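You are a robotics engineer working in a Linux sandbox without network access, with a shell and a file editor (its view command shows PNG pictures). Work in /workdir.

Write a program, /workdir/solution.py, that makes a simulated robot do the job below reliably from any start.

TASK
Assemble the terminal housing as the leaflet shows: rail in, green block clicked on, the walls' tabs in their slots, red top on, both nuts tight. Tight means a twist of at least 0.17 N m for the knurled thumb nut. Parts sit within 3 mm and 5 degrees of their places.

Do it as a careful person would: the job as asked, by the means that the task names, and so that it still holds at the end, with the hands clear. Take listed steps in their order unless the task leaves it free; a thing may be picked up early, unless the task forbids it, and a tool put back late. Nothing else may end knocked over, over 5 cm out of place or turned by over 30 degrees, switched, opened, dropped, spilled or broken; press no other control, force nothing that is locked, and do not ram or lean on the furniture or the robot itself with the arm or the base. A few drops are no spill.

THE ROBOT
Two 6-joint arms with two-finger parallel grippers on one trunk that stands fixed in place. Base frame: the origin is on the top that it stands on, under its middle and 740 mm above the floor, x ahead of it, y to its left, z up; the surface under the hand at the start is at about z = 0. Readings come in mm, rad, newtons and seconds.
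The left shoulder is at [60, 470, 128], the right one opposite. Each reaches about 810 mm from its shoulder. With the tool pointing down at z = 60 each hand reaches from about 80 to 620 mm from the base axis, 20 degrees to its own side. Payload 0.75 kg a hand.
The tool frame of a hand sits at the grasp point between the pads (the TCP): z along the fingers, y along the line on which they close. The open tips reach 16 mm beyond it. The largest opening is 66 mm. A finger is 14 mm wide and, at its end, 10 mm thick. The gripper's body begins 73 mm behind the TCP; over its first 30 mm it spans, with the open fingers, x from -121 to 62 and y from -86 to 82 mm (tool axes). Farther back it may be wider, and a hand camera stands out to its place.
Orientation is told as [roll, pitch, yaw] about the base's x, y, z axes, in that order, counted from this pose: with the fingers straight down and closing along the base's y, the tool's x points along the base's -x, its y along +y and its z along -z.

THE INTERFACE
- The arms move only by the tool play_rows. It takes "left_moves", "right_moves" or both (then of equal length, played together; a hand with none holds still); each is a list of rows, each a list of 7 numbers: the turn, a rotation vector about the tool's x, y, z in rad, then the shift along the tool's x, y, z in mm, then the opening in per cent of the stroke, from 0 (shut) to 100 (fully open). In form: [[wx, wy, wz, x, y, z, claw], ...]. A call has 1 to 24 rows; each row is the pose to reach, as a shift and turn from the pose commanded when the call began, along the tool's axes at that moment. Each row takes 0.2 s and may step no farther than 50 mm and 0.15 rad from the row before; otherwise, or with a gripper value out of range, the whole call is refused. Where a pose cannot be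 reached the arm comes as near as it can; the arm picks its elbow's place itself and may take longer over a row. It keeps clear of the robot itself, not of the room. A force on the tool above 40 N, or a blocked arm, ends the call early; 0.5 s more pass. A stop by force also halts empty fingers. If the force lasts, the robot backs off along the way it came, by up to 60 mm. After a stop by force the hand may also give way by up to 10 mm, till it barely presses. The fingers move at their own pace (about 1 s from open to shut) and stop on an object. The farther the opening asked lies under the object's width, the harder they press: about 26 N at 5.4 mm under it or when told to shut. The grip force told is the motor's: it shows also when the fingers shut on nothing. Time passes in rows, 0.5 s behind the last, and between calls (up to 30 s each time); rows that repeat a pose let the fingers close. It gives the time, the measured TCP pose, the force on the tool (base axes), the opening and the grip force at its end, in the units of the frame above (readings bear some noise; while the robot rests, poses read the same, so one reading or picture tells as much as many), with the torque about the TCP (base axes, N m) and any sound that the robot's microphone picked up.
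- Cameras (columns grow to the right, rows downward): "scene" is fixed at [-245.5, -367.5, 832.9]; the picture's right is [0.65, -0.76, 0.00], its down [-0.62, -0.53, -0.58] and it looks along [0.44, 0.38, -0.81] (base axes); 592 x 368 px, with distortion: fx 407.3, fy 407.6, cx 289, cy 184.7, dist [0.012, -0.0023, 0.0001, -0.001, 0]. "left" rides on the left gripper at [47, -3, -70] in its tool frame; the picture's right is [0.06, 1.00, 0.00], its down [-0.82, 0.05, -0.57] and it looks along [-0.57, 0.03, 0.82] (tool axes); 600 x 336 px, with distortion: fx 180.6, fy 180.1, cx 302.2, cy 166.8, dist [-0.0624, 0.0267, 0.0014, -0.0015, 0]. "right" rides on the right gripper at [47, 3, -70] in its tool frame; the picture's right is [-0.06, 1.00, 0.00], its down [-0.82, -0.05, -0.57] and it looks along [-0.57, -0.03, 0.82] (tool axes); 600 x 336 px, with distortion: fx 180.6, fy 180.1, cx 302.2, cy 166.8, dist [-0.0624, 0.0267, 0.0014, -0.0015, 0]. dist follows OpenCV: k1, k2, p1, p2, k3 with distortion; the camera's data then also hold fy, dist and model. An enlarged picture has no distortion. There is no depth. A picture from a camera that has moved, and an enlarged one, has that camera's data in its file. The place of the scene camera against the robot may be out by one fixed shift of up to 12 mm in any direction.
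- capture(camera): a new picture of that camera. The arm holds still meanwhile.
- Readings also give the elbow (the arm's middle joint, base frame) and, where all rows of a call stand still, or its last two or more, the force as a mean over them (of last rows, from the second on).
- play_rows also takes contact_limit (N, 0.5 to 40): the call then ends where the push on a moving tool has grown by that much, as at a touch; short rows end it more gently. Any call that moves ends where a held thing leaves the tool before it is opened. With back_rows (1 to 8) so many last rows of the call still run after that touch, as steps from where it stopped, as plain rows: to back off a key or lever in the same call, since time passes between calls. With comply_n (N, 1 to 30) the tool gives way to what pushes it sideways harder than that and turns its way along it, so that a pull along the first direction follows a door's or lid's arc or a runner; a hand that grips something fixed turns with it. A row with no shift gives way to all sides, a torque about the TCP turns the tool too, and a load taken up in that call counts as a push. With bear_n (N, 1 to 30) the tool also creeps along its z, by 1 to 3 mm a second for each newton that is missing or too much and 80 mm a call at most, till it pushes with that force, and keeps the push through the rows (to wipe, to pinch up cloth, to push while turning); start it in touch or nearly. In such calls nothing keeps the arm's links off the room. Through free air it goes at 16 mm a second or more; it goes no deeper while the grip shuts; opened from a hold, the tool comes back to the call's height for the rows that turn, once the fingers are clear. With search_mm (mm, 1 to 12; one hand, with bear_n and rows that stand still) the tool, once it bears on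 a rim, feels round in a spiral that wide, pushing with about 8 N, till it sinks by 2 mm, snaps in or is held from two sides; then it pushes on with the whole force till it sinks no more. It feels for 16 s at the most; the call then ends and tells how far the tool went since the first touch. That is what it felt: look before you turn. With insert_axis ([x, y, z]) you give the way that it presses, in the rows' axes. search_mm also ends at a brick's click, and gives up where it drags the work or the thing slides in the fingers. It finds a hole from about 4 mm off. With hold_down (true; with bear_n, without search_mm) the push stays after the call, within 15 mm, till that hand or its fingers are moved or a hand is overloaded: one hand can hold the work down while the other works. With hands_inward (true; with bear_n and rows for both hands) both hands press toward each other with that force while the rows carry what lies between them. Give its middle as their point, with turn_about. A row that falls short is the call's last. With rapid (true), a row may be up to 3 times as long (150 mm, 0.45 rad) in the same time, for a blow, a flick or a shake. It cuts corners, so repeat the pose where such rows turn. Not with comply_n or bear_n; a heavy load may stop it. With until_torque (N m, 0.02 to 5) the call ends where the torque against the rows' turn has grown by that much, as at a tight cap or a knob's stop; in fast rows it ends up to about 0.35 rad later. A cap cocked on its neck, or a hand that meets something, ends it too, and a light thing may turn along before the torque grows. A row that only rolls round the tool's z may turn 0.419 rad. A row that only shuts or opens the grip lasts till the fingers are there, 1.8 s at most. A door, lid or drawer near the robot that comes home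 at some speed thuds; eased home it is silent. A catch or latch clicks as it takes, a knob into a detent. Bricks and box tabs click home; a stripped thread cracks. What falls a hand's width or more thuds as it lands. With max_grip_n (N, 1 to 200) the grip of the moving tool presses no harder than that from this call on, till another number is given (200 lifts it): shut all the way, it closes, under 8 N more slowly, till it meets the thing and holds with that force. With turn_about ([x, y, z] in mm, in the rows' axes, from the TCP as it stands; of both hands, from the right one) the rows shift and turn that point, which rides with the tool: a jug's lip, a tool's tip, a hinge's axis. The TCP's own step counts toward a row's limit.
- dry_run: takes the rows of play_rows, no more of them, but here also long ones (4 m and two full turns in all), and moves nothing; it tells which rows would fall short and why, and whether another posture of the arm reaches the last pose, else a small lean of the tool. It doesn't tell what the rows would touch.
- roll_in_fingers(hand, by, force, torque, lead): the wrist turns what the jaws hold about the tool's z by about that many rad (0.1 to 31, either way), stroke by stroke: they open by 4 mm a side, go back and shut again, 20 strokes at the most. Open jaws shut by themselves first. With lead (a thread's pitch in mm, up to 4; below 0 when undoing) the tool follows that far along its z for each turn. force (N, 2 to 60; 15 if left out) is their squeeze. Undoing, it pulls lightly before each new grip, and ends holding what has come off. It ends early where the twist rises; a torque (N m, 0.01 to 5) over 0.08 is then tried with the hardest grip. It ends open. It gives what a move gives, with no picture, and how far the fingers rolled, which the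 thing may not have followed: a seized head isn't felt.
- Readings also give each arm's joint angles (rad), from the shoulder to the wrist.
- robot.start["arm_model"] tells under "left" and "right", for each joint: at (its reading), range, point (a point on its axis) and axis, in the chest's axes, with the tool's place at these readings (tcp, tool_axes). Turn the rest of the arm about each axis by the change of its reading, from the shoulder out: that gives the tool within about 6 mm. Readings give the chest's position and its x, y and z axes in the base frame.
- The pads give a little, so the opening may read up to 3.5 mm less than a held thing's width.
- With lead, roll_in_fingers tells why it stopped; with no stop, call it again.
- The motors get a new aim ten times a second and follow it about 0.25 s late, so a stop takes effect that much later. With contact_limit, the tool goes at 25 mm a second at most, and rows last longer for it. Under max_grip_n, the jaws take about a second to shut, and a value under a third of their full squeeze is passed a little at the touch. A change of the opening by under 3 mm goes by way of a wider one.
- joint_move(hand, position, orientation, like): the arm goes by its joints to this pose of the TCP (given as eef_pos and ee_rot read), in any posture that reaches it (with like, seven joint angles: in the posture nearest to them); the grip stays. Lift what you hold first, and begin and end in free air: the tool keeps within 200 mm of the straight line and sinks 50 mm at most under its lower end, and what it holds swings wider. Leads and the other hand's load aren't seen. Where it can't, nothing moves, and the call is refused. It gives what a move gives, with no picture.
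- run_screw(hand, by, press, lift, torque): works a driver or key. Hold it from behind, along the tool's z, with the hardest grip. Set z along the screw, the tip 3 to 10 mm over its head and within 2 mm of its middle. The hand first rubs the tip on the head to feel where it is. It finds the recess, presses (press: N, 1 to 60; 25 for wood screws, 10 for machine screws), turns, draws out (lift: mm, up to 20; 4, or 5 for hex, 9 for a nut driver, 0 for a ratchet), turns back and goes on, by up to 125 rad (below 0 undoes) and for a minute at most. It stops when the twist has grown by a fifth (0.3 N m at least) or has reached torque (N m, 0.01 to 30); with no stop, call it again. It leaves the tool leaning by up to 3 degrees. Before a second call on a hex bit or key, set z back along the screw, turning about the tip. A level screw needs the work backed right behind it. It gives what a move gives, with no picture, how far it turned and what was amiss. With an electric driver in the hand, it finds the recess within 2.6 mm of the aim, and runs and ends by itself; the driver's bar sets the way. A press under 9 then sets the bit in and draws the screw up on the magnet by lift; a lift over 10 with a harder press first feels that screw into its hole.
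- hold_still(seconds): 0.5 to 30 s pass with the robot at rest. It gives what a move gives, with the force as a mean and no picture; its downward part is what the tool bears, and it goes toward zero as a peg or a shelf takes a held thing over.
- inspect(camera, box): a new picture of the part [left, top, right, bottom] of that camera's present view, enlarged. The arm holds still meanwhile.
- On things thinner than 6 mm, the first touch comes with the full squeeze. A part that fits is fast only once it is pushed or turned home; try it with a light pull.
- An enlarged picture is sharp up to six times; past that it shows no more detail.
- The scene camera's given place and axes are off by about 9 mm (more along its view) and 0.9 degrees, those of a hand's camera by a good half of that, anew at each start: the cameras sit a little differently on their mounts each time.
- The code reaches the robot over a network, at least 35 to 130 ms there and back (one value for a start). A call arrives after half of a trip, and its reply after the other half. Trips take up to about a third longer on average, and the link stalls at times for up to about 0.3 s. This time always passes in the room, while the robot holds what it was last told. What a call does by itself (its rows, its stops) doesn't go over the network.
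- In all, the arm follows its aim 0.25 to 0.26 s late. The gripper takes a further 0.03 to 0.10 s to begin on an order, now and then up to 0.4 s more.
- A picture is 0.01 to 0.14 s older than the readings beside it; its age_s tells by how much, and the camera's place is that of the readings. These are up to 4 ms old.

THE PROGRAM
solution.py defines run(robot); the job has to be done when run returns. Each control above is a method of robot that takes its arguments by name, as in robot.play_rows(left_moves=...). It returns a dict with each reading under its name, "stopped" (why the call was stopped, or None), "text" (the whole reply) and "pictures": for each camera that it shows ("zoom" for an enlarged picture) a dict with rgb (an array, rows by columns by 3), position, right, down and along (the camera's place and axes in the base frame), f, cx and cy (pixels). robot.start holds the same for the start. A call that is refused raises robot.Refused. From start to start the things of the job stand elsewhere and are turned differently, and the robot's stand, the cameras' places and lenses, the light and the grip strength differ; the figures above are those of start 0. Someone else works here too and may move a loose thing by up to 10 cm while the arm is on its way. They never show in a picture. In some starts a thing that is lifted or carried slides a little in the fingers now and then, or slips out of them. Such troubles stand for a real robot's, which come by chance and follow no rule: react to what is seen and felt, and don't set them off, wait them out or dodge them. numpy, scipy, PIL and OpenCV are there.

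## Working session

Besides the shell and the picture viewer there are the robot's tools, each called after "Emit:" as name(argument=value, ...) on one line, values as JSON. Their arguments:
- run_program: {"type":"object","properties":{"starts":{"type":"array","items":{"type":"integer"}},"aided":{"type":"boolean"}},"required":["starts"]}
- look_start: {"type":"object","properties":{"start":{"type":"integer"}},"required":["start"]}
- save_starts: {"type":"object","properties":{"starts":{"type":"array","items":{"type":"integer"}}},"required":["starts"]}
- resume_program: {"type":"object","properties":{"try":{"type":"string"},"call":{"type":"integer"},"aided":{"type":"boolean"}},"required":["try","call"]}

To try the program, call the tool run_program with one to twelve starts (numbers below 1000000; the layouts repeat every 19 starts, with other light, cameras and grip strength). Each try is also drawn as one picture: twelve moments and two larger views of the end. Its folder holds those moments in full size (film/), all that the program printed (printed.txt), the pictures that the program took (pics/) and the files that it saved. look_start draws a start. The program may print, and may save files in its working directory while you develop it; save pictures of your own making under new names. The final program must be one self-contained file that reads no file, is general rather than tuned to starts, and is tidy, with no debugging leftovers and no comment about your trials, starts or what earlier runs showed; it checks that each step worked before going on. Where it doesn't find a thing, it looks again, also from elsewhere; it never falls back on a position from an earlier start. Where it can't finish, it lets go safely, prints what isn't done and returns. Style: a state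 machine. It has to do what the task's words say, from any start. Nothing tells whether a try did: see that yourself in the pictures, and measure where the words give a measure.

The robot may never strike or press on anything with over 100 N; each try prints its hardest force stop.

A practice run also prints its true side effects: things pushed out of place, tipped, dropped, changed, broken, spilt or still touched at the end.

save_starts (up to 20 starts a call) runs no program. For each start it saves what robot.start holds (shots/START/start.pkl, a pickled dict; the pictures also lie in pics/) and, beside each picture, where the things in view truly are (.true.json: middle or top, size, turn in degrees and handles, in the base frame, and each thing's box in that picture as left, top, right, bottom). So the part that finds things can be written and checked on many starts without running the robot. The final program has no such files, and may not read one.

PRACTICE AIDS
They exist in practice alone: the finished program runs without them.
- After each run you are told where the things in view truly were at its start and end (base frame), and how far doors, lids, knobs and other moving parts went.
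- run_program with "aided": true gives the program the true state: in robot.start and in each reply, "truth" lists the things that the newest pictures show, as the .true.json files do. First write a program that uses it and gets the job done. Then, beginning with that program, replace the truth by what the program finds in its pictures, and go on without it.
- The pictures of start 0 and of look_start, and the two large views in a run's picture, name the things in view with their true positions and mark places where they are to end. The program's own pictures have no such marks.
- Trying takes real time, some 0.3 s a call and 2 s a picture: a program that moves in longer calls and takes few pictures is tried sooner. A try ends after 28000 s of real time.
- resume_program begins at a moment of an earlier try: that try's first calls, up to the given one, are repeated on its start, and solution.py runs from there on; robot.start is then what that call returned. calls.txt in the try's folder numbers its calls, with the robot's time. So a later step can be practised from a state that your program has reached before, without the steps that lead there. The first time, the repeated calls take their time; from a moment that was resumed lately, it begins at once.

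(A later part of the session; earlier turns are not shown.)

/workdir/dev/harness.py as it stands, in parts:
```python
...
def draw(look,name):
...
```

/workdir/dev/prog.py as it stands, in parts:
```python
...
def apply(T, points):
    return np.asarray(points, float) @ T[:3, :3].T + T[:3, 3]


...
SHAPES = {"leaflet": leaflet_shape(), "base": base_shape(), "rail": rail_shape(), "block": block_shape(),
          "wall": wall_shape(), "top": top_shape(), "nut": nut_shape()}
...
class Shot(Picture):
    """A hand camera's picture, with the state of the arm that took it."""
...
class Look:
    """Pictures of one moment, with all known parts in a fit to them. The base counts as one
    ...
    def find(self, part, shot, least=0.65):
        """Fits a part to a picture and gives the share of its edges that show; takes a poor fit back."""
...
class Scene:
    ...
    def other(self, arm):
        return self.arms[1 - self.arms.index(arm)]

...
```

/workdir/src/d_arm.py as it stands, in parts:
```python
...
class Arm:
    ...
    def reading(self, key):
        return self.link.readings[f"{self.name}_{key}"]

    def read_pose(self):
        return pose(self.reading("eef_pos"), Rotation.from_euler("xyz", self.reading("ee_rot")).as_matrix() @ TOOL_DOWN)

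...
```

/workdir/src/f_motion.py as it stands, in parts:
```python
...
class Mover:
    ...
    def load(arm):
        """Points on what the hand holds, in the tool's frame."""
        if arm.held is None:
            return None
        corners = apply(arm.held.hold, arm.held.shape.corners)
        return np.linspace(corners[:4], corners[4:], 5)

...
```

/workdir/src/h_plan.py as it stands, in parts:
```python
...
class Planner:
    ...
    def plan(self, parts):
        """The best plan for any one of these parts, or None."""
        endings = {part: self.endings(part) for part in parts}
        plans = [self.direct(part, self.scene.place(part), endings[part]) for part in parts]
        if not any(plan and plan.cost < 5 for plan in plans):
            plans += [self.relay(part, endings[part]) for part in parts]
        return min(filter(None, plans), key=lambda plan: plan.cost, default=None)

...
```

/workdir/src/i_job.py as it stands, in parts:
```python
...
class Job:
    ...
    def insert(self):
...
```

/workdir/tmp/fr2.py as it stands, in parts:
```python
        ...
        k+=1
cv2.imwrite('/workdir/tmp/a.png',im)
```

```bash
cd /workdir && cat > tmp/rl.py <<'EOF'
import sys; sys.path.insert(0,'/workdir/dev')
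from harness import *
import glob
prog.note=lambda *a:None
def loadck(f):
    job=pickle.load(open(f,'rb'))
    for p in job.scene.parts: p.shape=SHAPES[p.kind]
    return job
def shot(job,run,n):
    d=json.load(open(f'{run}/pics/{n:03d}_zoom.json')); d['rgb']=cv2.imread(f'{run}/pics/{n:03d}_zoom.png')[:,:,::-1]
    arm=min(job.scene.arms,key=lambda a:np.linalg.norm(apply(a.read_pose(),a.given_mount[:3,3])-d['position']))
    return Shot(d,arm)
def pics(run): return sorted(int(os.path.basename(f)[:3]) for f in glob.glob(run+'/pics/*_zoom.json'))
EOF
python3 - <<'EOF'
import sys; sys.path.insert(0,'/workdir/tmp')
from rl import *
run='/workdir/runs/019_start5'; job=loadck(run+'/ck_441_SCREW.pkl'); print([n for n in pics(run) if 430<n<450])
s=shot(job,run,[n for n in pics(run) if 441<n][0])
L=Look(job.scene,s,apart=job.plan.part); print(L.find(job.scene.base,s,0)); draw(L,'/workdir/tmp/a.png')
im=cv2.imread('/workdir/tmp/a.png'); cv2.imwrite('/workdir/tmp/a.png',cv2.resize(im[:,150:750],None,fx=1.8,fy=1.8,interpolation=cv2.INTER_CUBIC))
EOF
```

```text
[438, 439]
0.14083292295272948
```

View /workdir/tmp/a.png

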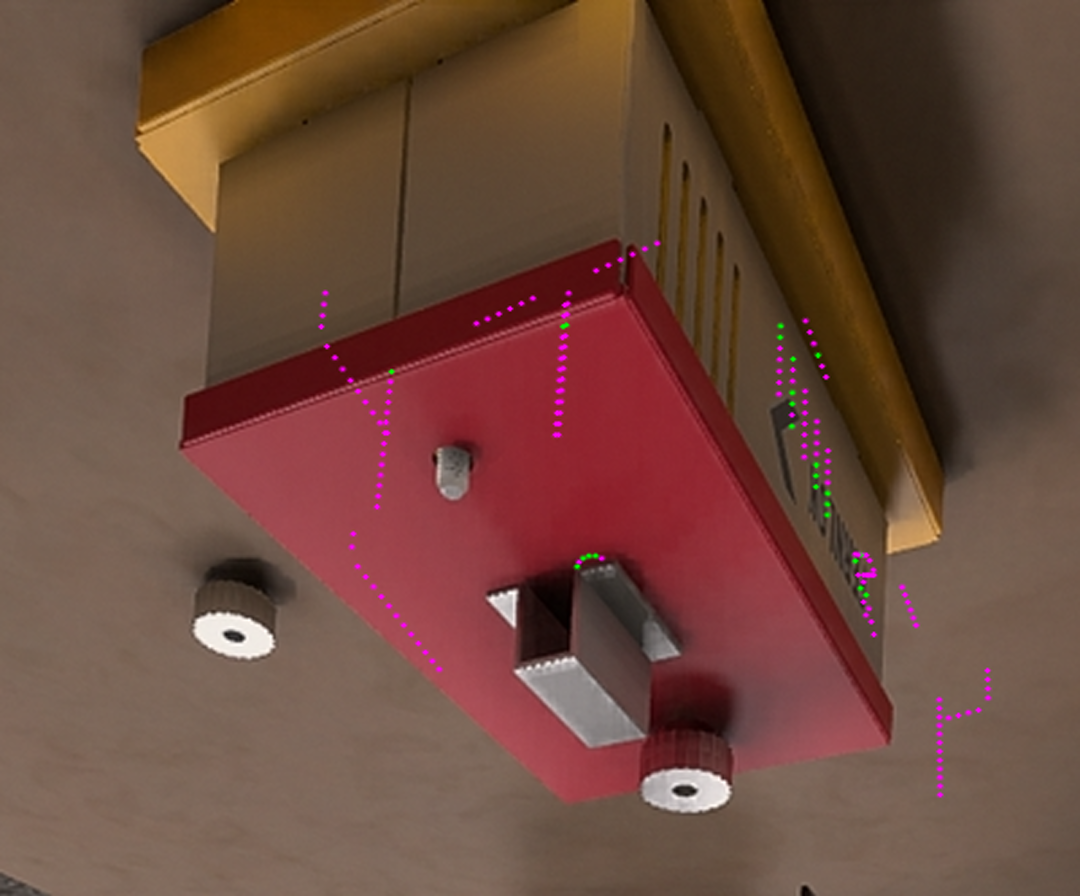

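```bash
cd /workdir && cat >> tmp/rl.py <<'EOF'
def matching(job,run,arm):
    p=apply(arm.read_pose(),arm.given_mount[:3,3])
    return [n for n in pics(run) if np.linalg.norm(p-json.load(open(f'{run}/pics/{n:03d}_zoom.json'))['position'])<.6]
EOF
python3 - <<'EOF'
import sys; sys.path.insert(0,'/workdir/tmp')
from rl import *
run='/workdir/runs/019_start5'; job=loadck(run+'/ck_441_SCREW.pkl'); m=matching(job,run,job.scene.other(job.plan.arm)); print(m)
s=shot(job,run,m[2])
L=Look(job.scene,s,apart=job.plan.part); print(L.find(job.scene.base,s,0)); draw(L,'/workdir/tmp/a.png')
im=cv2.imread('/workdir/tmp/a.png'); cv2.imwrite('/workdir/tmp/a.png',cv2.resize(im[:,150:750],None,fx=1.8,fy=1.8,interpolation=cv2.INTER_CUBIC))
EOF
```

```text
[]Traceback (most recent call last):
  File "<stdin>", line 4, in <module>
IndexError: list index out of range
```

View /workdir/tmp/a.png

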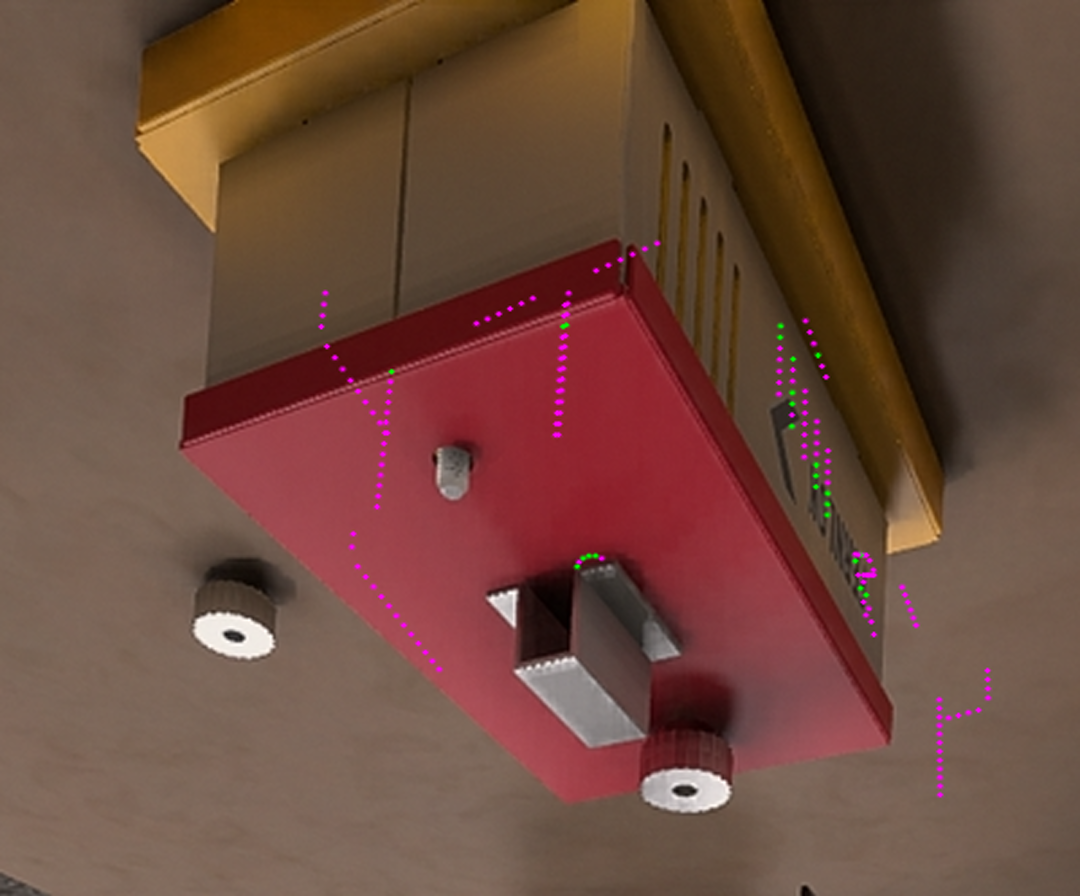

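```bash
cd /workdir && python3 - <<'EOF'
import sys; sys.path.insert(0,'/workdir/tmp')
from rl import *
run='/workdir/runs/019_start5'; job=loadck(run+'/ck_441_SCREW.pkl')
for a in job.scene.arms: print(a.name,apply(a.read_pose(),a.given_mount[:3,3]))
P=pics(run); print(len(P))
for n in P[-36:-20]: print(n,json.load(open(f'{run}/pics/{n:03d}_zoom.json'))['position'],end='; ')
EOF
```

```text
left [415.3 194.7 320.2]
right [268.8  32.8 165. ]
149
419 [311.1, -105.3, 159.9]; 429 [438.3, 182.6, 255.5]; 430 [311.6, -103.5, 162.0]; 438 [438.3, 182.6, 255.5]; 439 [311.0, -103.9, 161.2]; 453 [438.3, 182.6, 255.5]; 454 [263.9, -172.2, 203.2]; 457 [119.3, -165.2, 189.2]; 459 [116.9, -164.9, 117.6]; 462 [117.5, -165.5, 92.1]; 471 [119.5, -164.0, 187.8]; 475 [416.0, 194.1, 317.9]; 476 [307.7, 15.8, 189.3]; 478 [416.2, 194.0, 318.6]; 479 [307.2, 16.7, 172.9]; 493 [416.7, 194.0, 320.0]; 
```

```bash
cd /workdir && python3 - <<'EOF'
import sys; sys.path.insert(0,'/workdir/tmp')
from rl import *
run='/workdir/runs/019_start5'
P=pics(run)
for n in P[-24:]: print(n,json.load(open(f'{run}/pics/{n:03d}_zoom.json'))['position'],end='; ')
print()
for f in sorted(glob.glob(run+'/ck_4[2-9]*')):
    job=loadck(f); a=job.scene.arms[0]; print(f[-18:],apply(a.read_pose(),a.given_mount[:3,3]),a.reading('eef_pos'),np.array(a.reading('ee_rot'))*1000,(a.aim+a.sag(a.q)-a.q)*1000)
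EOF
grep -c . runs/019_start5/calls.txt; grep -n inspect runs/019_start5/calls.txt | tail -22 | cut -d: -f2 | cut -d' ' -f1 | tr '\n' ' '
```

```text
476 [307.7, 15.8, 189.3]; 478 [416.2, 194.0, 318.6]; 479 [307.2, 16.7, 172.9]; 493 [416.7, 194.0, 320.0]; 494 [312.5, 10.4, 167.7]; 503 [416.8, 193.9, 320.3]; 504 [313.0, 10.1, 163.8]; 511 [416.9, 193.8, 320.3]; 512 [313.0, 11.0, 163.6]; 523 [417.0, 193.8, 320.2]; 524 [312.8, 11.2, 164.1]; 532 [417.0, 193.8, 320.2]; 533 [313.0, 11.2, 161.2]; 541 [252.4, -102.2, 352.2]; 542 [416.6, 194.2, 321.2]; 543 [252.3, -102.3, 352.6]; 549 [440.2, 233.0, 254.4]; 550 [310.4, 10.2, 201.1]; 560 [439.3, 233.4, 254.2]; 561 [313.0, 10.1, 162.7]; 571 [438.9, 233.5, 254.6]; 572 [313.1, 9.4, 162.2]; 587 [438.6, 233.6, 254.7]; 588 [250.3, -56.3, 206.8]; 
5/ck_423_BRING.pkl [437.2 183.5 256. ] [394.8, 111.7, 248.9] [   42.  -887. -2182.] [-1.  -2.7 10.7 -2.3 -3.2  0.4]
5/ck_429_ALIGN.pkl [414.8 194.8 318.1] [374.7, 125.4, 293.9] [   17.  -679. -2155.] [-1.8 -1.8  3.1 -1.3 -5.2  1.7]
/ck_437_INSERT.pkl [415.  195.1 319.4] [374.8, 125.8, 295.2] [   23.  -679. -2161.] [-2.7 -0.5  5.3 -1.  -6.3 -1.4]
/ck_438_THREAD.pkl [415.1 195.1 319.6] [374.9, 125.8, 295.4] [   23.  -679. -2161.] [-2.8 -1.   6.8 -0.9 -7.1 -0.9]
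5/ck_441_SCREW.pkl [415.3 194.7 320.2] [375.1, 125.4, 296.0] [   24.  -679. -2162.] [-2.3 -2.8 11.7 -0.7 -8.7  0.7]
5/ck_451_SCREW.pkl [415.7 194.6 320.6] [375.6, 125.2, 296.5] [   28.  -679. -2164.] [-2.6 -3.2 13.8 -0.8 -7.6  0.1]
5/ck_459_SCREW.pkl [415.7 194.5 320.6] [375.7, 125.1, 296.5] [   28.  -679. -2163.] [-2.5 -3.2 13.9 -0.8 -6.9  0.9]
5/ck_470_SCREW.pkl [415.8 194.5 320.6] [375.8, 125.1, 296.5] [   28.  -679. -2163.] [-2.6 -3.6 14.5 -0.8 -7.1  1. ]
5/ck_479_SCREW.pkl [415.8 194.5 320.5] [375.8, 125.1, 296.4] [   28.  -679. -2163.] [-2.6 -3.5 14.  -0.9 -6.8  0.7]
ck_484_RECOVER.pkl [415.8 194.5 320.5] [375.8, 125.1, 296.4] [   28.  -679. -2163.] [-2.6 -3.5 14.  -0.9 -6.8  0.7]
/ck_489_CHOOSE.pkl [415.6 194.8 321.1] [375.6, 125.4, 296.8] [   28.  -677. -2163.] [-1.4 -3.5  7.7 -2.8 -3.6  1.2]
/ck_489_SEARCH.pkl [415.6 194.8 321.1] [375.6, 125.4, 296.8] [   28.  -677. -2163.] [-1.4 -3.5  7.7 -2.8 -3.6  1.2]
/ck_492_CHOOSE.pkl [415.8 195.  321.5] [375.7, 125.7, 297.2] [   28.  -677. -2164.] [-2.1 -4.1 10.  -2.5 -6.   1. ]
/ck_492_VERIFY.pkl [415.8 195.  321.5] [375.7, 125.7, 297.2] [   28.  -677. -2164.] [-2.1 -4.1 10.  -2.5 -6.   1. ]
5/ck_494_SCREW.pkl [415.8 195.  321.5] [375.7, 125.7, 297.2] [   28.  -677. -2164.] [-2.1 -4.1 10.  -2.5 -6.   1. ]
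541
432 445 446 455 456 463 464 474 475 483 484 492 493 494 499 500 510 511 520 521 536 537 
```

```bash
cd /workdir && ls && wc -l src/*.py && cat build.py && cat dev/harness.py && cat src/a_geom.py src/b_vision.py
```

```text
build.py
dev
old
pics
runs
shots
solution.py
src
start0
tmp
   127 src/a_geom.py
   330 src/b_vision.py
   108 src/c_parts.py
   246 src/d_arm.py
   297 src/e_scene.py
   139 src/f_motion.py
   244 src/g_survey.py
   144 src/h_plan.py
   413 src/i_job.py
  2048 total
import glob
text='\n\n'.join(open(f).read().rstrip('\n')+'\n' for f in sorted(glob.glob('/workdir/src/*.py')))
open('/workdir/dev/prog.py','w').write(text)
import pickle,os,sys,json,time,traceback,numpy as np,cv2
import prog
from prog import *
np.set_printoptions(precision=1,suppress=True,linewidth=220)
CALLS=[0]
class Counting:
    def __init__(s,r): s._r=r; s.start=r.start; s.Refused=r.Refused
    def __getattr__(s,n):
        f=getattr(s._r,n)
        def g(**k):
            CALLS[0]+=1; r=f(**k)
            if 'truth' in r and r['truth']: TRUTH[0]=r['truth']
            return r
        return g
TRUTH=[None]
def fmt(w):
    if isinstance(w,(float,np.floating)): return '%.2f'%w
    if isinstance(w,(list,tuple)): return '['+' '.join(fmt(x) for x in w)+']'
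    if isinstance(w,np.ndarray): return '['+' '.join('%.1f'%x for x in w.ravel())+']'
    return str(w)
LOG=[]
def note(*w):
    line=f'{CALLS[0]} '+' '.join(fmt(x) for x in w); LOG.append(line); open('notes.txt','a').write(line+'\n')
prog.note=note
def keep(look,wanted):
    if wanted: draw(look,f'look_{CALLS[0]:03d}.jpg')
prog.keep=keep
prog.Link.__getstate__=lambda s:{'readings':{k:v for k,v in s.readings.items() if k!='pictures'},'sounds':s.sounds}
def draw(look,name):
    ims=[]
    for pic in look.fit.pictures:
        im=cv2.resize(np.clip(pic.rgb,0,255).astype(np.uint8)[:,:,::-1],None,fx=1.5,fy=1.5,interpolation=cv2.INTER_CUBIC)
        for b in look.fit.bodies:
            if not any(p is pic and x is b for p,x in look.fit.pairs): continue
            E=look.fit.edges(pic,b)
            if not len(E.pixel): continue
            o,c=E.match(pic,2.5)
            for u,oo,cc in zip(E.pixel,o,c):
                cv2.circle(im,tuple(int(x) for x in np.round(((u+.5)*1.5-.5)*16)),14,(0,255,0) if abs(oo)<1 and cc>.3 else (255,0,255),-1,cv2.LINE_AA,4)
        ims.append(im)
    cv2.imwrite(name,np.hstack(ims))
def checkpoint(job):
    look=job.__dict__.pop('look',None)
    if look: draw(look,f'look_{CALLS[0]:03d}.jpg')
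    pickle.dump(job,open(f'ck_{CALLS[0]:03d}_{job.state.name}.pkl','wb'))
def start(robot,ck=None):
    r=Counting(robot)
    if ck:
        job=pickle.load(open(ck,'rb')); job.scene.arms[0].link.robot=r; CALLS[0]=int(os.path.basename(ck).split('_')[1])
        for p in job.scene.parts: p.shape=SHAPES[p.kind]
        return job
    return Job(r)
def drive(job,until=None):
    try:
        while job.state is not State.DONE:
            job.step(); checkpoint(job)
            p=job.plan
            note('==',job.state.name,*( (p.part.kind,p.arm.name,p.cost,'stage' if p.seat is None else '') if p and job.state is State.FETCH else ()))
            if until and until(job): break
    except Exception:
        note(traceback.format_exc())
        if 'look' in job.__dict__: draw(job.look,f'look_{CALLS[0]:03d}.jpg')

_follow=Arm.follow
def follow(s,path,learn=True):
    s._q0=s.q; s._n=len(path); return _follow(s,path,learn)
_learn=Arm.learn
def learn(s,goal,way):
    open('moves.txt','a').write(json.dumps([s.name,s._n,s._q0.tolist(),goal.tolist(),s.q.tolist(),np.array(way,float).tolist(),s.aim_for(goal,way).tolist(),s.sag(goal).tolist()])+'\n'); _learn(s,goal,way)
Arm.follow=follow; Arm.learn=learn
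import collections
import enum
import functools
import itertools
import math

import cv2
import numpy as np
from scipy.spatial.transform import Rotation

# --------------------------------------------------------------------------- geometry
# Lengths are in mm, angles in rad. A pose is a 4 x 4 matrix; a twist is [shift, turn].

X, Y, Z = np.eye(3)
DEG = math.pi / 180
TOOL_DOWN = np.diag([-1.0, 1.0, -1.0])


def note(*words):
    pass


def keep(look, wanted):
    pass


def pose(place=(0, 0, 0), turn=None):
    T = np.eye(4)
    T[:3, 3] = place
    if turn is not None:
        T[:3, :3] = turn
    return T


def rot(vector):
    return cv2.Rodrigues(np.asarray(vector, float))[0]


def rotvec(R):
    return Rotation.from_matrix(R).as_rotvec()


def flat(x, y, yaw, z=0.0):
    """The pose of a thing that stands level."""
    return pose((x, y, z), rot(Z * yaw))


HALF_TURN = flat(0, 0, math.pi)


def raised(T, height):
    return pose(height * Z) @ T


def yaw_of(T):
    return math.atan2(T[1, 0], T[0, 0])


def tilt_of(T):
    return math.acos(np.clip(T[2, 2], -1, 1))


def inv(T):
    return pose(-T[:3, :3].T @ T[:3, 3], T[:3, :3].T)


def apply(T, points):
    return np.asarray(points, float) @ T[:3, :3].T + T[:3, 3]


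def from_twist(twist):
    return pose(twist[:3], rot(twist[3:]))


def to_twist(T):
    return np.r_[T[:3, 3], rotvec(T[:3, :3])]


def adjoint(T):
    A = np.zeros((6, 6))
    A[:3, :3] = A[3:, 3:] = T[:3, :3]
    A[:3, 3:] = np.cross(T[:3, 3], T[:3, :3].T).T
    return A


def unit(v):
    v = np.asarray(v, float)
    return v / np.maximum(np.linalg.norm(v, axis=-1, keepdims=True), 1e-9)


def wrap(angle):
    return (angle + math.pi) % (2 * math.pi) - math.pi


def spread(shift, turn):
    """A pose's covariance from its standard deviations (one number or three for each)."""
    return np.diag(np.r_[np.broadcast_to(shift, 3), np.broadcast_to(turn, 3)].astype(float) ** 2)


def box_planes(low, high):
    """A box as six half-spaces n . p + d <= 0."""
    return np.c_[np.r_[np.eye(3), -np.eye(3)], np.r_[-np.maximum(low, high), np.minimum(low, high)]]


def moved_planes(T, planes):
    normals = planes[..., :3] @ T[:3, :3].T
    return np.concatenate([normals, planes[..., 3:] - normals @ T[:3, 3:]], axis=-1)


def hidden(points, eye, solids):
    """Which points have one of the convex solids between them and the eye."""
    if len(solids) == 0 or len(points) == 0:
        return np.zeros(len(points), bool)
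    near = np.einsum("nk,mjk->nmj", points, solids[..., :3]) + solids[..., 3]
    far = solids[..., :3] @ eye + solids[..., 3]
    change = far - near
    change[np.abs(change) < 1e-9] = 1e-9
    share = -near / change
    enter = np.where(change < 0, share, 0).max(axis=2)
    leave = np.where(change > 0, share, 1).min(axis=2)
    return (enter < leave).any(axis=1)


def camera_pose(data):
    """A camera's pose as a picture's data give it."""
    u, _, v = np.linalg.svd(np.array([data["right"], data["down"], data["along"]]).T)
    return pose(data["position"], u @ v)
# --------------------------------------------------------------------------- edge models

# What is higher on the inner side of an edge, as weights of red, green and blue, in a
# picture whose colours are balanced so that the table has TABLE_COLOUR's hue.
TABLE_COLOUR = np.array([1.0, 0.79, 0.64])
LIGHT, DARK, YELLOW, RED, GREEN, GREY, NOT_GREY, ANY = range(8)
CHANNELS = np.array([[0.33, 0.33, 0.33], [-0.33, -0.33, -0.33], [0.45, 0.45, -1.0], [0.8, -1.0, 0.0],
                     [-1.1, 1.4, 0.0], [-1.45, 0.0, 2.27], [1.45, 0.0, -2.27], [0.5, 0.4, -0.1]], np.float32)


class Shape:
    """A part as points on its edges, and as convex solids that hide what lies behind them."""

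    def __init__(self, step=3.0):
        self.step, self.rows, self.solids = step, [], []

    def _edge(self, a, b, first, second, radius, channel, weight):
        a, b = np.array(a, float), np.array(b, float)
        length = np.linalg.norm(b - a)
        count = max(1, round(length / self.step))
        for share in (np.arange(count) + 0.5) / count:
            self.rows.append([*(a + share * (b - a)), *unit(b - a), *first, *second, radius, channel,
                              weight, min(length / count, self.step)])

    def patch(self, corners, normal, channel, weight=1.0, closed=True):
        """The border of a flat patch whose corners run anticlockwise about its normal."""
        corners = np.array(corners, float)
        ends = np.roll(corners, -1, axis=0) if closed else corners[1:]
        for a, b in zip(corners, ends):
            self._edge(a, b, normal, np.cross(normal, unit(b - a)), -1, channel, weight)

    def rectangle(self, centre, along, across, channel, weight=1.0):
        along, across = np.array(along, float) / 2, np.array(across, float) / 2
        self.patch([centre + s * along + t * across for s, t in ((-1, -1), (1, -1), (1, 1), (-1, 1))],
                   unit(np.cross(along, across)), channel, weight)

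    def disc(self, centre, radius, channel, weight=1.0, count=16):
        angles = np.arange(count) * 2 * math.pi / count
        ring = np.c_[np.cos(angles), np.sin(angles), 0 * angles] * radius / math.cos(math.pi / count)
        self.patch(centre + ring, Z, channel, weight)

    def ridge(self, a, b, first, second, channel, weight=1.0, radius=0.0):
        """An edge between two faces, rounded by radius; it counts where it is the outline."""
        shift = radius * (np.array(first) + second)
        self._edge(a - shift, b - shift, first, second, radius, channel, weight)

    def block(self, low, high, channel, weight=1.0, radius=0.0, foot=True):
        """A box's outline edges, less its corners; the upper and upright ones are rounded."""
        bounds = np.array([low, high], float)
        for axis in range(3):
            u, v = (axis + 1) % 3, (axis + 2) % 3
            for i, j in ((0, 0), (0, 1), (1, 0), (1, 1)):
                a, b = bounds.copy()
                a[axis] += radius + 0.5
                b[axis] -= radius + 0.5
                a[u] = b[u] = bounds[i, u]
                a[v] = b[v] = bounds[j, v]
                lower = axis != 2 and a[2] == low[2]
                if foot or not lower:
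                    self.ridge(a, b, np.eye(3)[u] * (2 * i - 1), np.eye(3)[v] * (2 * j - 1), channel, weight,
                               0.0 if lower else radius)
        self.solid(low, high)

    def post(self, x, y, low, high, radius, channel, weight=1.0):
        for first, second in ((X, Y), (Y, -X), (-X, -Y), (-Y, X)):
            self._edge((x, y, low), (x, y, high), first, second, radius, channel, weight)

    def solid(self, low, high):
        self.solids.append(box_planes(np.array(low, float), np.array(high, float)))

    def done(self):
        rows = self.rows = np.array(self.rows)
        self.point, self.tangent, self.first, self.second = (rows[:, i:i + 3] for i in (0, 3, 6, 9))
        self.radius, self.channel, self.weight = rows[:, 12], rows[:, 13].astype(int), rows[:, 14]
        self.length, self.solids = rows[:, 15], np.array(self.solids).reshape(-1, 6, 4)
        self.corners = np.array(list(itertools.product(*zip(self.point.min(0) * (1, 1, 0), self.point.max(0)))))
        return self

    def joined(self, other, place):
        """This shape with another one fixed to it; the other's edges count for less, as it has some play."""
        rows = other.rows.copy()
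        rows[:, :12] = (rows[:, :12].reshape(-1, 3) @ place[:3, :3].T).reshape(-1, 12)
        rows[:, :3] += place[:3, 3]
        rows[:, 14] *= 0.4
        both = Shape()
        both.rows, both.solids = np.r_[self.rows, rows], np.r_[self.solids, moved_planes(place, other.solids)]
        return both.done()

    def facing(self, eye):
        """From an eye in the part's frame: edge points, inward directions, points just off
        the surface, and which of them face the eye."""
        ray = unit(eye - self.point)
        first, second = (self.first * ray).sum(1), (self.second * ray).sum(1)
        outward = unit(np.cross(self.tangent, ray))
        outward *= np.sign((outward * (self.first + self.second)).sum(1))[:, None]
        painted = self.radius < 0
        radius = np.maximum(self.radius, 0)[:, None]
        point = self.point + radius * outward
        inward = np.where(painted[:, None], self.second, -outward)
        probe = point + np.where(painted[:, None], 0.4 * self.first, (0.45 * radius + 0.4) * outward)
        return point, inward, probe, np.where(painted, first > 0.15, first * second < 0)


class Picture:
    """An undistorted picture, with the estimate of its camera's pose."""

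    def __init__(self, data, camera, doubt):
        self.rgb = data["rgb"].astype(np.float32)
        self.f, self.centre = data["f"], np.array([data["cx"], data["cy"]])
        self.size = np.array(self.rgb.shape[1::-1])
        self.camera, self.doubt = camera, doubt
        self._blurred = {}

    def blurred(self, sigma):
        if sigma not in self._blurred:
            self._blurred[sigma] = cv2.GaussianBlur(self.rgb, (0, 0), sigma)
        return self._blurred[sigma]

    def pixels(self, points):
        """Of points in the camera's frame."""
        return points[..., :2] / np.maximum(points[..., 2:], 1.0) * self.f + self.centre

    def inside(self, pixels, margin=0):
        return ((pixels >= margin) & (pixels <= self.size - 1 - margin)).all(axis=-1)

    def on_level(self, pixels, height):
        """Where the rays of these pixels meet a level plane."""
        pixels = np.asarray(pixels, float)
        rays = np.c_[(pixels - self.centre) / self.f, np.ones(len(pixels))] @ self.camera[:3, :3].T
        return self.camera[:3, 3] + rays * (height - self.camera[2, 3]) / np.minimum(rays[:, 2:], -1e-3)


class Edges:
    """The edge points of one part that a picture should show."""

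    def __init__(self, picture, shape, place, solids, margin=3):
        local = inv(picture.camera) @ place
        point, inward, probe, keep = shape.facing(inv(local)[:3, 3])
        seen = apply(local, point)
        pixel = picture.pixels(seen)
        along = picture.pixels(seen + 0.01 * shape.tangent @ local[:3, :3].T) - pixel
        scale = np.linalg.norm(along, axis=1) / 0.01
        keep &= (seen[:, 2] > 10) & picture.inside(pixel, margin) & (scale * seen[:, 2] > 0.2 * picture.f)
        keep[keep] = ~hidden(apply(place, probe[keep]), picture.camera[:3, 3], solids)
        self.index = np.flatnonzero(keep)
        self.point, self.pixel, self.along = point[keep], pixel[keep], unit(along[keep])
        self.normal = self.along[:, ::-1] * [-1, 1]
        inner = picture.pixels(seen[keep] + 0.01 * inward[keep] @ local[:3, :3].T) - self.pixel
        self.normal *= np.sign((inner * self.normal).sum(1))[:, None]
        self.channel, self.span = shape.channel[keep], (scale * shape.length)[keep]
        self.weight = shape.weight[keep] * np.clip(self.span / 5, 0.2, 1.0)

    def strength(self, slope, level):
        """How well colour slopes (last axis) along the normals suit these edges."""
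        signed = (slope * CHANNELS[self.channel][:, None]).sum(-1)
        either = np.hypot(slope @ CHANNELS[LIGHT], 0.5 * slope @ CHANNELS[GREY])
        return np.where((self.channel == ANY)[:, None], either, signed) / (level + 25)

    def match(self, picture, reach):
        """For each point, the offset of the best edge along its normal, and its clarity (0 to 1)."""
        step = 0.5 if reach <= 4 else 1.0
        offsets = np.arange(-reach - 2 * step, reach + 2.1 * step, step)
        side = np.minimum(self.span, 9)[:, None, None, None] * np.array([-0.3, 0, 0.3])[None, None, :, None]
        grid = (self.pixel[:, None, None] + offsets[None, :, None, None] * self.normal[:, None, None]
                + side * self.along[:, None, None]).astype(np.float32).reshape(len(self.pixel), -1, 2)
        colours = cv2.remap(picture.blurred(0.7 if reach <= 4 else 1.2), grid, None, cv2.INTER_CUBIC,
                            borderMode=cv2.BORDER_REPLICATE).reshape(len(grid), -1, 3, 3).mean(axis=2)
        strength = self.strength((colours[:, 2:] - colours[:, :-2]) / (2 * step), colours.mean(axis=(1, 2))[:, None])
        left, mid, right = strength[:, :-2], strength[:, 1:-1], strength[:, 2:]
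        offsets = offsets[2:-2]
        merit = np.where((mid >= left) & (mid > right), np.sqrt(np.maximum(mid, 0)), 0)
        best = (merit * np.exp(-0.5 * (offsets / reach) ** 2)).argmax(axis=1)
        left, mid, right, merit = (a[np.arange(len(best)), best] for a in (left, mid, right, merit))
        fine = np.clip(0.5 * (left - right) / np.minimum(left - 2 * mid + right, -1e-9), -0.5, 0.5)
        return offsets[best] + fine * step, np.clip((merit ** 2 - 0.008) / 0.03, 0, 1)


class Body:
    """A part in a fit. Its doubt counts from the world, or from the camera of `rides_with`."""

    def __init__(self, shape, place, doubt, rides_with=None):
        self.shape, self.place, self.doubt, self.rides_with = shape, place, doubt, rides_with


class Fit:
    """Finds the poses of cameras and parts together, from the parts' edges in the pictures."""

    PIXEL_NOISE = 0.9

    def __init__(self, pictures, bodies, screens=()):
        """screens: solids that hide things, each as (the picture or body they move with, planes)."""
        self.pictures, self.bodies, self.screens = list(pictures), list(bodies), list(screens)
        self.slot = {id(node): slice(6 * i, 6 * i + 6) for i, node in enumerate(self.pictures + self.bodies)}
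        self.size = 6 * len(self.slot)
        self.priors = [(None, p, p.camera, np.linalg.inv(p.doubt)) for p in self.pictures]
        self.priors += [(b.rides_with, b, inv(self._pose(b.rides_with)) @ b.place, np.linalg.inv(b.doubt))
                        for b in self.bodies]
        self.pairs = []
        self.covariance = np.linalg.inv(self._prior_terms()[0])
        self.random = np.random.default_rng(0)

    @staticmethod
    def _pose(node):
        return np.eye(4) if node is None else node.camera if isinstance(node, Picture) else node.place

    def _move(self, step):
        for picture in self.pictures:
            picture.camera = picture.camera @ from_twist(step[self.slot[id(picture)]])
        for body in self.bodies:
            body.place = body.place @ from_twist(step[self.slot[id(body)]])

    def state(self):
        return [p.camera for p in self.pictures], [b.place for b in self.bodies], list(self.pairs), self.covariance

    def restore(self, state):
        cameras, places, self.pairs, self.covariance = state
        for picture, camera in zip(self.pictures, cameras):
            picture.camera = camera
        for body, place in zip(self.bodies, places):
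            body.place = place

    def _between(self, a, b):
        """The pose of b seen from a, and its derivative by the state."""
        relative = inv(self._pose(a)) @ self._pose(b)
        J = np.zeros((6, self.size))
        J[:, self.slot[id(b)]] = np.eye(6)
        if a is not None:
            J[:, self.slot[id(a)]] = -adjoint(inv(relative))
        return relative, J

    def _prior_terms(self):
        H, g = np.zeros((self.size, self.size)), np.zeros(self.size)
        for a, b, expected, information in self.priors:
            relative, J = self._between(a, b)
            H += J.T @ information @ J
            g -= J.T @ information @ to_twist(inv(expected) @ relative)
        return H, g

    def edges(self, picture, body):
        solids = [moved_planes(b.place, b.shape.solids) for b in self.bodies]
        solids += [moved_planes(self._pose(node), planes) for node, planes in self.screens]
        return Edges(picture, body.shape, body.place, np.concatenate(solids))

    def _pixel_slopes(self, picture, body, points):
        local, J = self._between(picture, body)
        seen = apply(local, points)
        lens = np.zeros((len(points), 2, 3))
        lens[:, 0, 0] = lens[:, 1, 1] = 1
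        lens[:, :, 2] = -seen[:, :2] / seen[:, 2:]
        shift = lens @ local[:3, :3] * (picture.f / seen[:, 2])[:, None, None]
        return np.concatenate([shift, np.cross(points[:, None], shift)], axis=2) @ J

    def search(self, picture, body):
        """Tries poses all over the present doubt and moves to the one whose edges suit best."""
        edges = self.edges(picture, body)
        if len(edges.pixel) < 8:
            return
        pick = np.linspace(0, len(edges.pixel) - 1, min(len(edges.pixel), 160)).astype(int)
        either = edges.channel[pick] == ANY
        root = np.linalg.cholesky(self.covariance + 1e-12 * np.eye(self.size))
        slopes = self._pixel_slopes(picture, body, edges.point[pick]).reshape(-1, self.size) @ root
        _, gains, modes = np.linalg.svd(slopes, full_matrices=False)
        gains, modes = gains[:6] / math.sqrt(len(pick)) + 1e-6, modes[:6]
        shifts = (slopes @ modes.T).astype(np.float32)
        used, layer = np.unique(edges.channel[pick], return_inverse=True)
        normal, weight = edges.normal[pick].astype(np.float32), edges.weight[pick].astype(np.float32)
        pool = np.zeros((1, 6))
        for sigma, radius, count, kept in ((2.5, None, 7000, 40), (2.5, 7, 3000, 20), (1.5, 3, 2000, 8),
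                                           (1.2, 1.3, 1000, 1)):
            smooth = picture.blurred(sigma)
            planes = [smooth @ CHANNELS[c] for c in used]
            level = (smooth.mean(axis=2) + 25) * 8 / sigma
            gx, gy = (np.pad([cv2.Sobel(p, -1, i, 1 - i) / level for p in planes], ((0, 0), (1, 1), (1, 1)))
                      for i in (1, 0))
            width = 1.3 * np.ones(6) if radius is None else np.minimum(0.7, radius / gains)
            trials = pool[np.arange(count) % len(pool)] + self.random.normal(size=(count, 6)) * width
            trials = np.r_[pool, trials]
            at = edges.pixel[pick] + (trials.astype(np.float32) @ shifts.T).reshape(len(trials), -1, 2)
            u, v = (np.clip(at[..., i] + 1.5, 0, picture.size[i] + 1).astype(np.int32) for i in (0, 1))
            response = gx[layer, v, u] * normal[:, 0] + gy[layer, v, u] * normal[:, 1]
            response[:, either] = np.abs(response[:, either])
            merit = (response / (np.abs(response) + 0.06)) @ weight / weight.sum() - 0.004 * (trials ** 2).sum(1)
            pool = trials[np.argsort(-merit)[:kept]]
        self._move(root @ modes.T @ pool[0])

    def _edge_terms(self, picture, body, reach):
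        edges = self.edges(picture, body)
        if len(edges.pixel) == 0:
            return np.zeros((0, self.size)), np.zeros(0), np.zeros(0)
        offset, clarity = edges.match(picture, reach)
        J = np.einsum("ni,nij->nj", edges.normal, self._pixel_slopes(picture, body, edges.point))
        return J, offset, clarity * edges.weight

    def refine(self, reaches=(6, 3, 2, 2)):
        """Gauss-Newton on the distances to the nearest suitable edges."""
        for reach in reaches if self.pairs else ():
            J, offset, weight = (np.concatenate(t) for t in zip(*(self._edge_terms(*p, reach) for p in self.pairs)))
            H0, g0 = self._prior_terms()
            step = np.zeros(self.size)
            for softness in (0.6 * reach, 0.35 * reach, 0.3 * reach):
                w = weight / (1 + ((offset - J @ step) / softness) ** 2) ** 2 / self.PIXEL_NOISE ** 2
                H = H0 + J.T @ (J * w[:, None])
                step = np.linalg.solve(H, g0 + J.T @ (w * offset))
            self._move(step)
            self.covariance = np.linalg.inv(H)

    def add(self, picture, body):
        self.search(picture, body)
        self.pairs.append((picture, body))
        self.refine()

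    def evidence(self, picture, body):
        """What the edges alone tell of the camera's twist against the body: information and gradient."""
        J, offset, weight = self._edge_terms(picture, body, 2)
        J, w = J[:, self.slot[id(picture)]], weight / (1 + (offset / 0.6) ** 2) ** 2 / self.PIXEL_NOISE ** 2
        return J.T @ (J * w[:, None]), J.T @ (w * offset)

    def support(self, picture, body):
        """The share of the expected edges that the picture bears out, and how many there are."""
        edges = self.edges(picture, body)
        if len(edges.pixel) < 6:
            return 0.0, 0
        offset, clarity = edges.match(picture, 3)
        good = (np.abs(offset) < 1.2) * np.minimum(1, 2 * clarity)
        return float(np.average(good, weights=edges.weight * np.where(edges.channel == ANY, 0.5, 1))), len(good)

    def doubt(self, a, b):
        """The covariance of b's pose seen from a."""
        J = self._between(a, b)[1]
        return J @ self.covariance @ J.T
```

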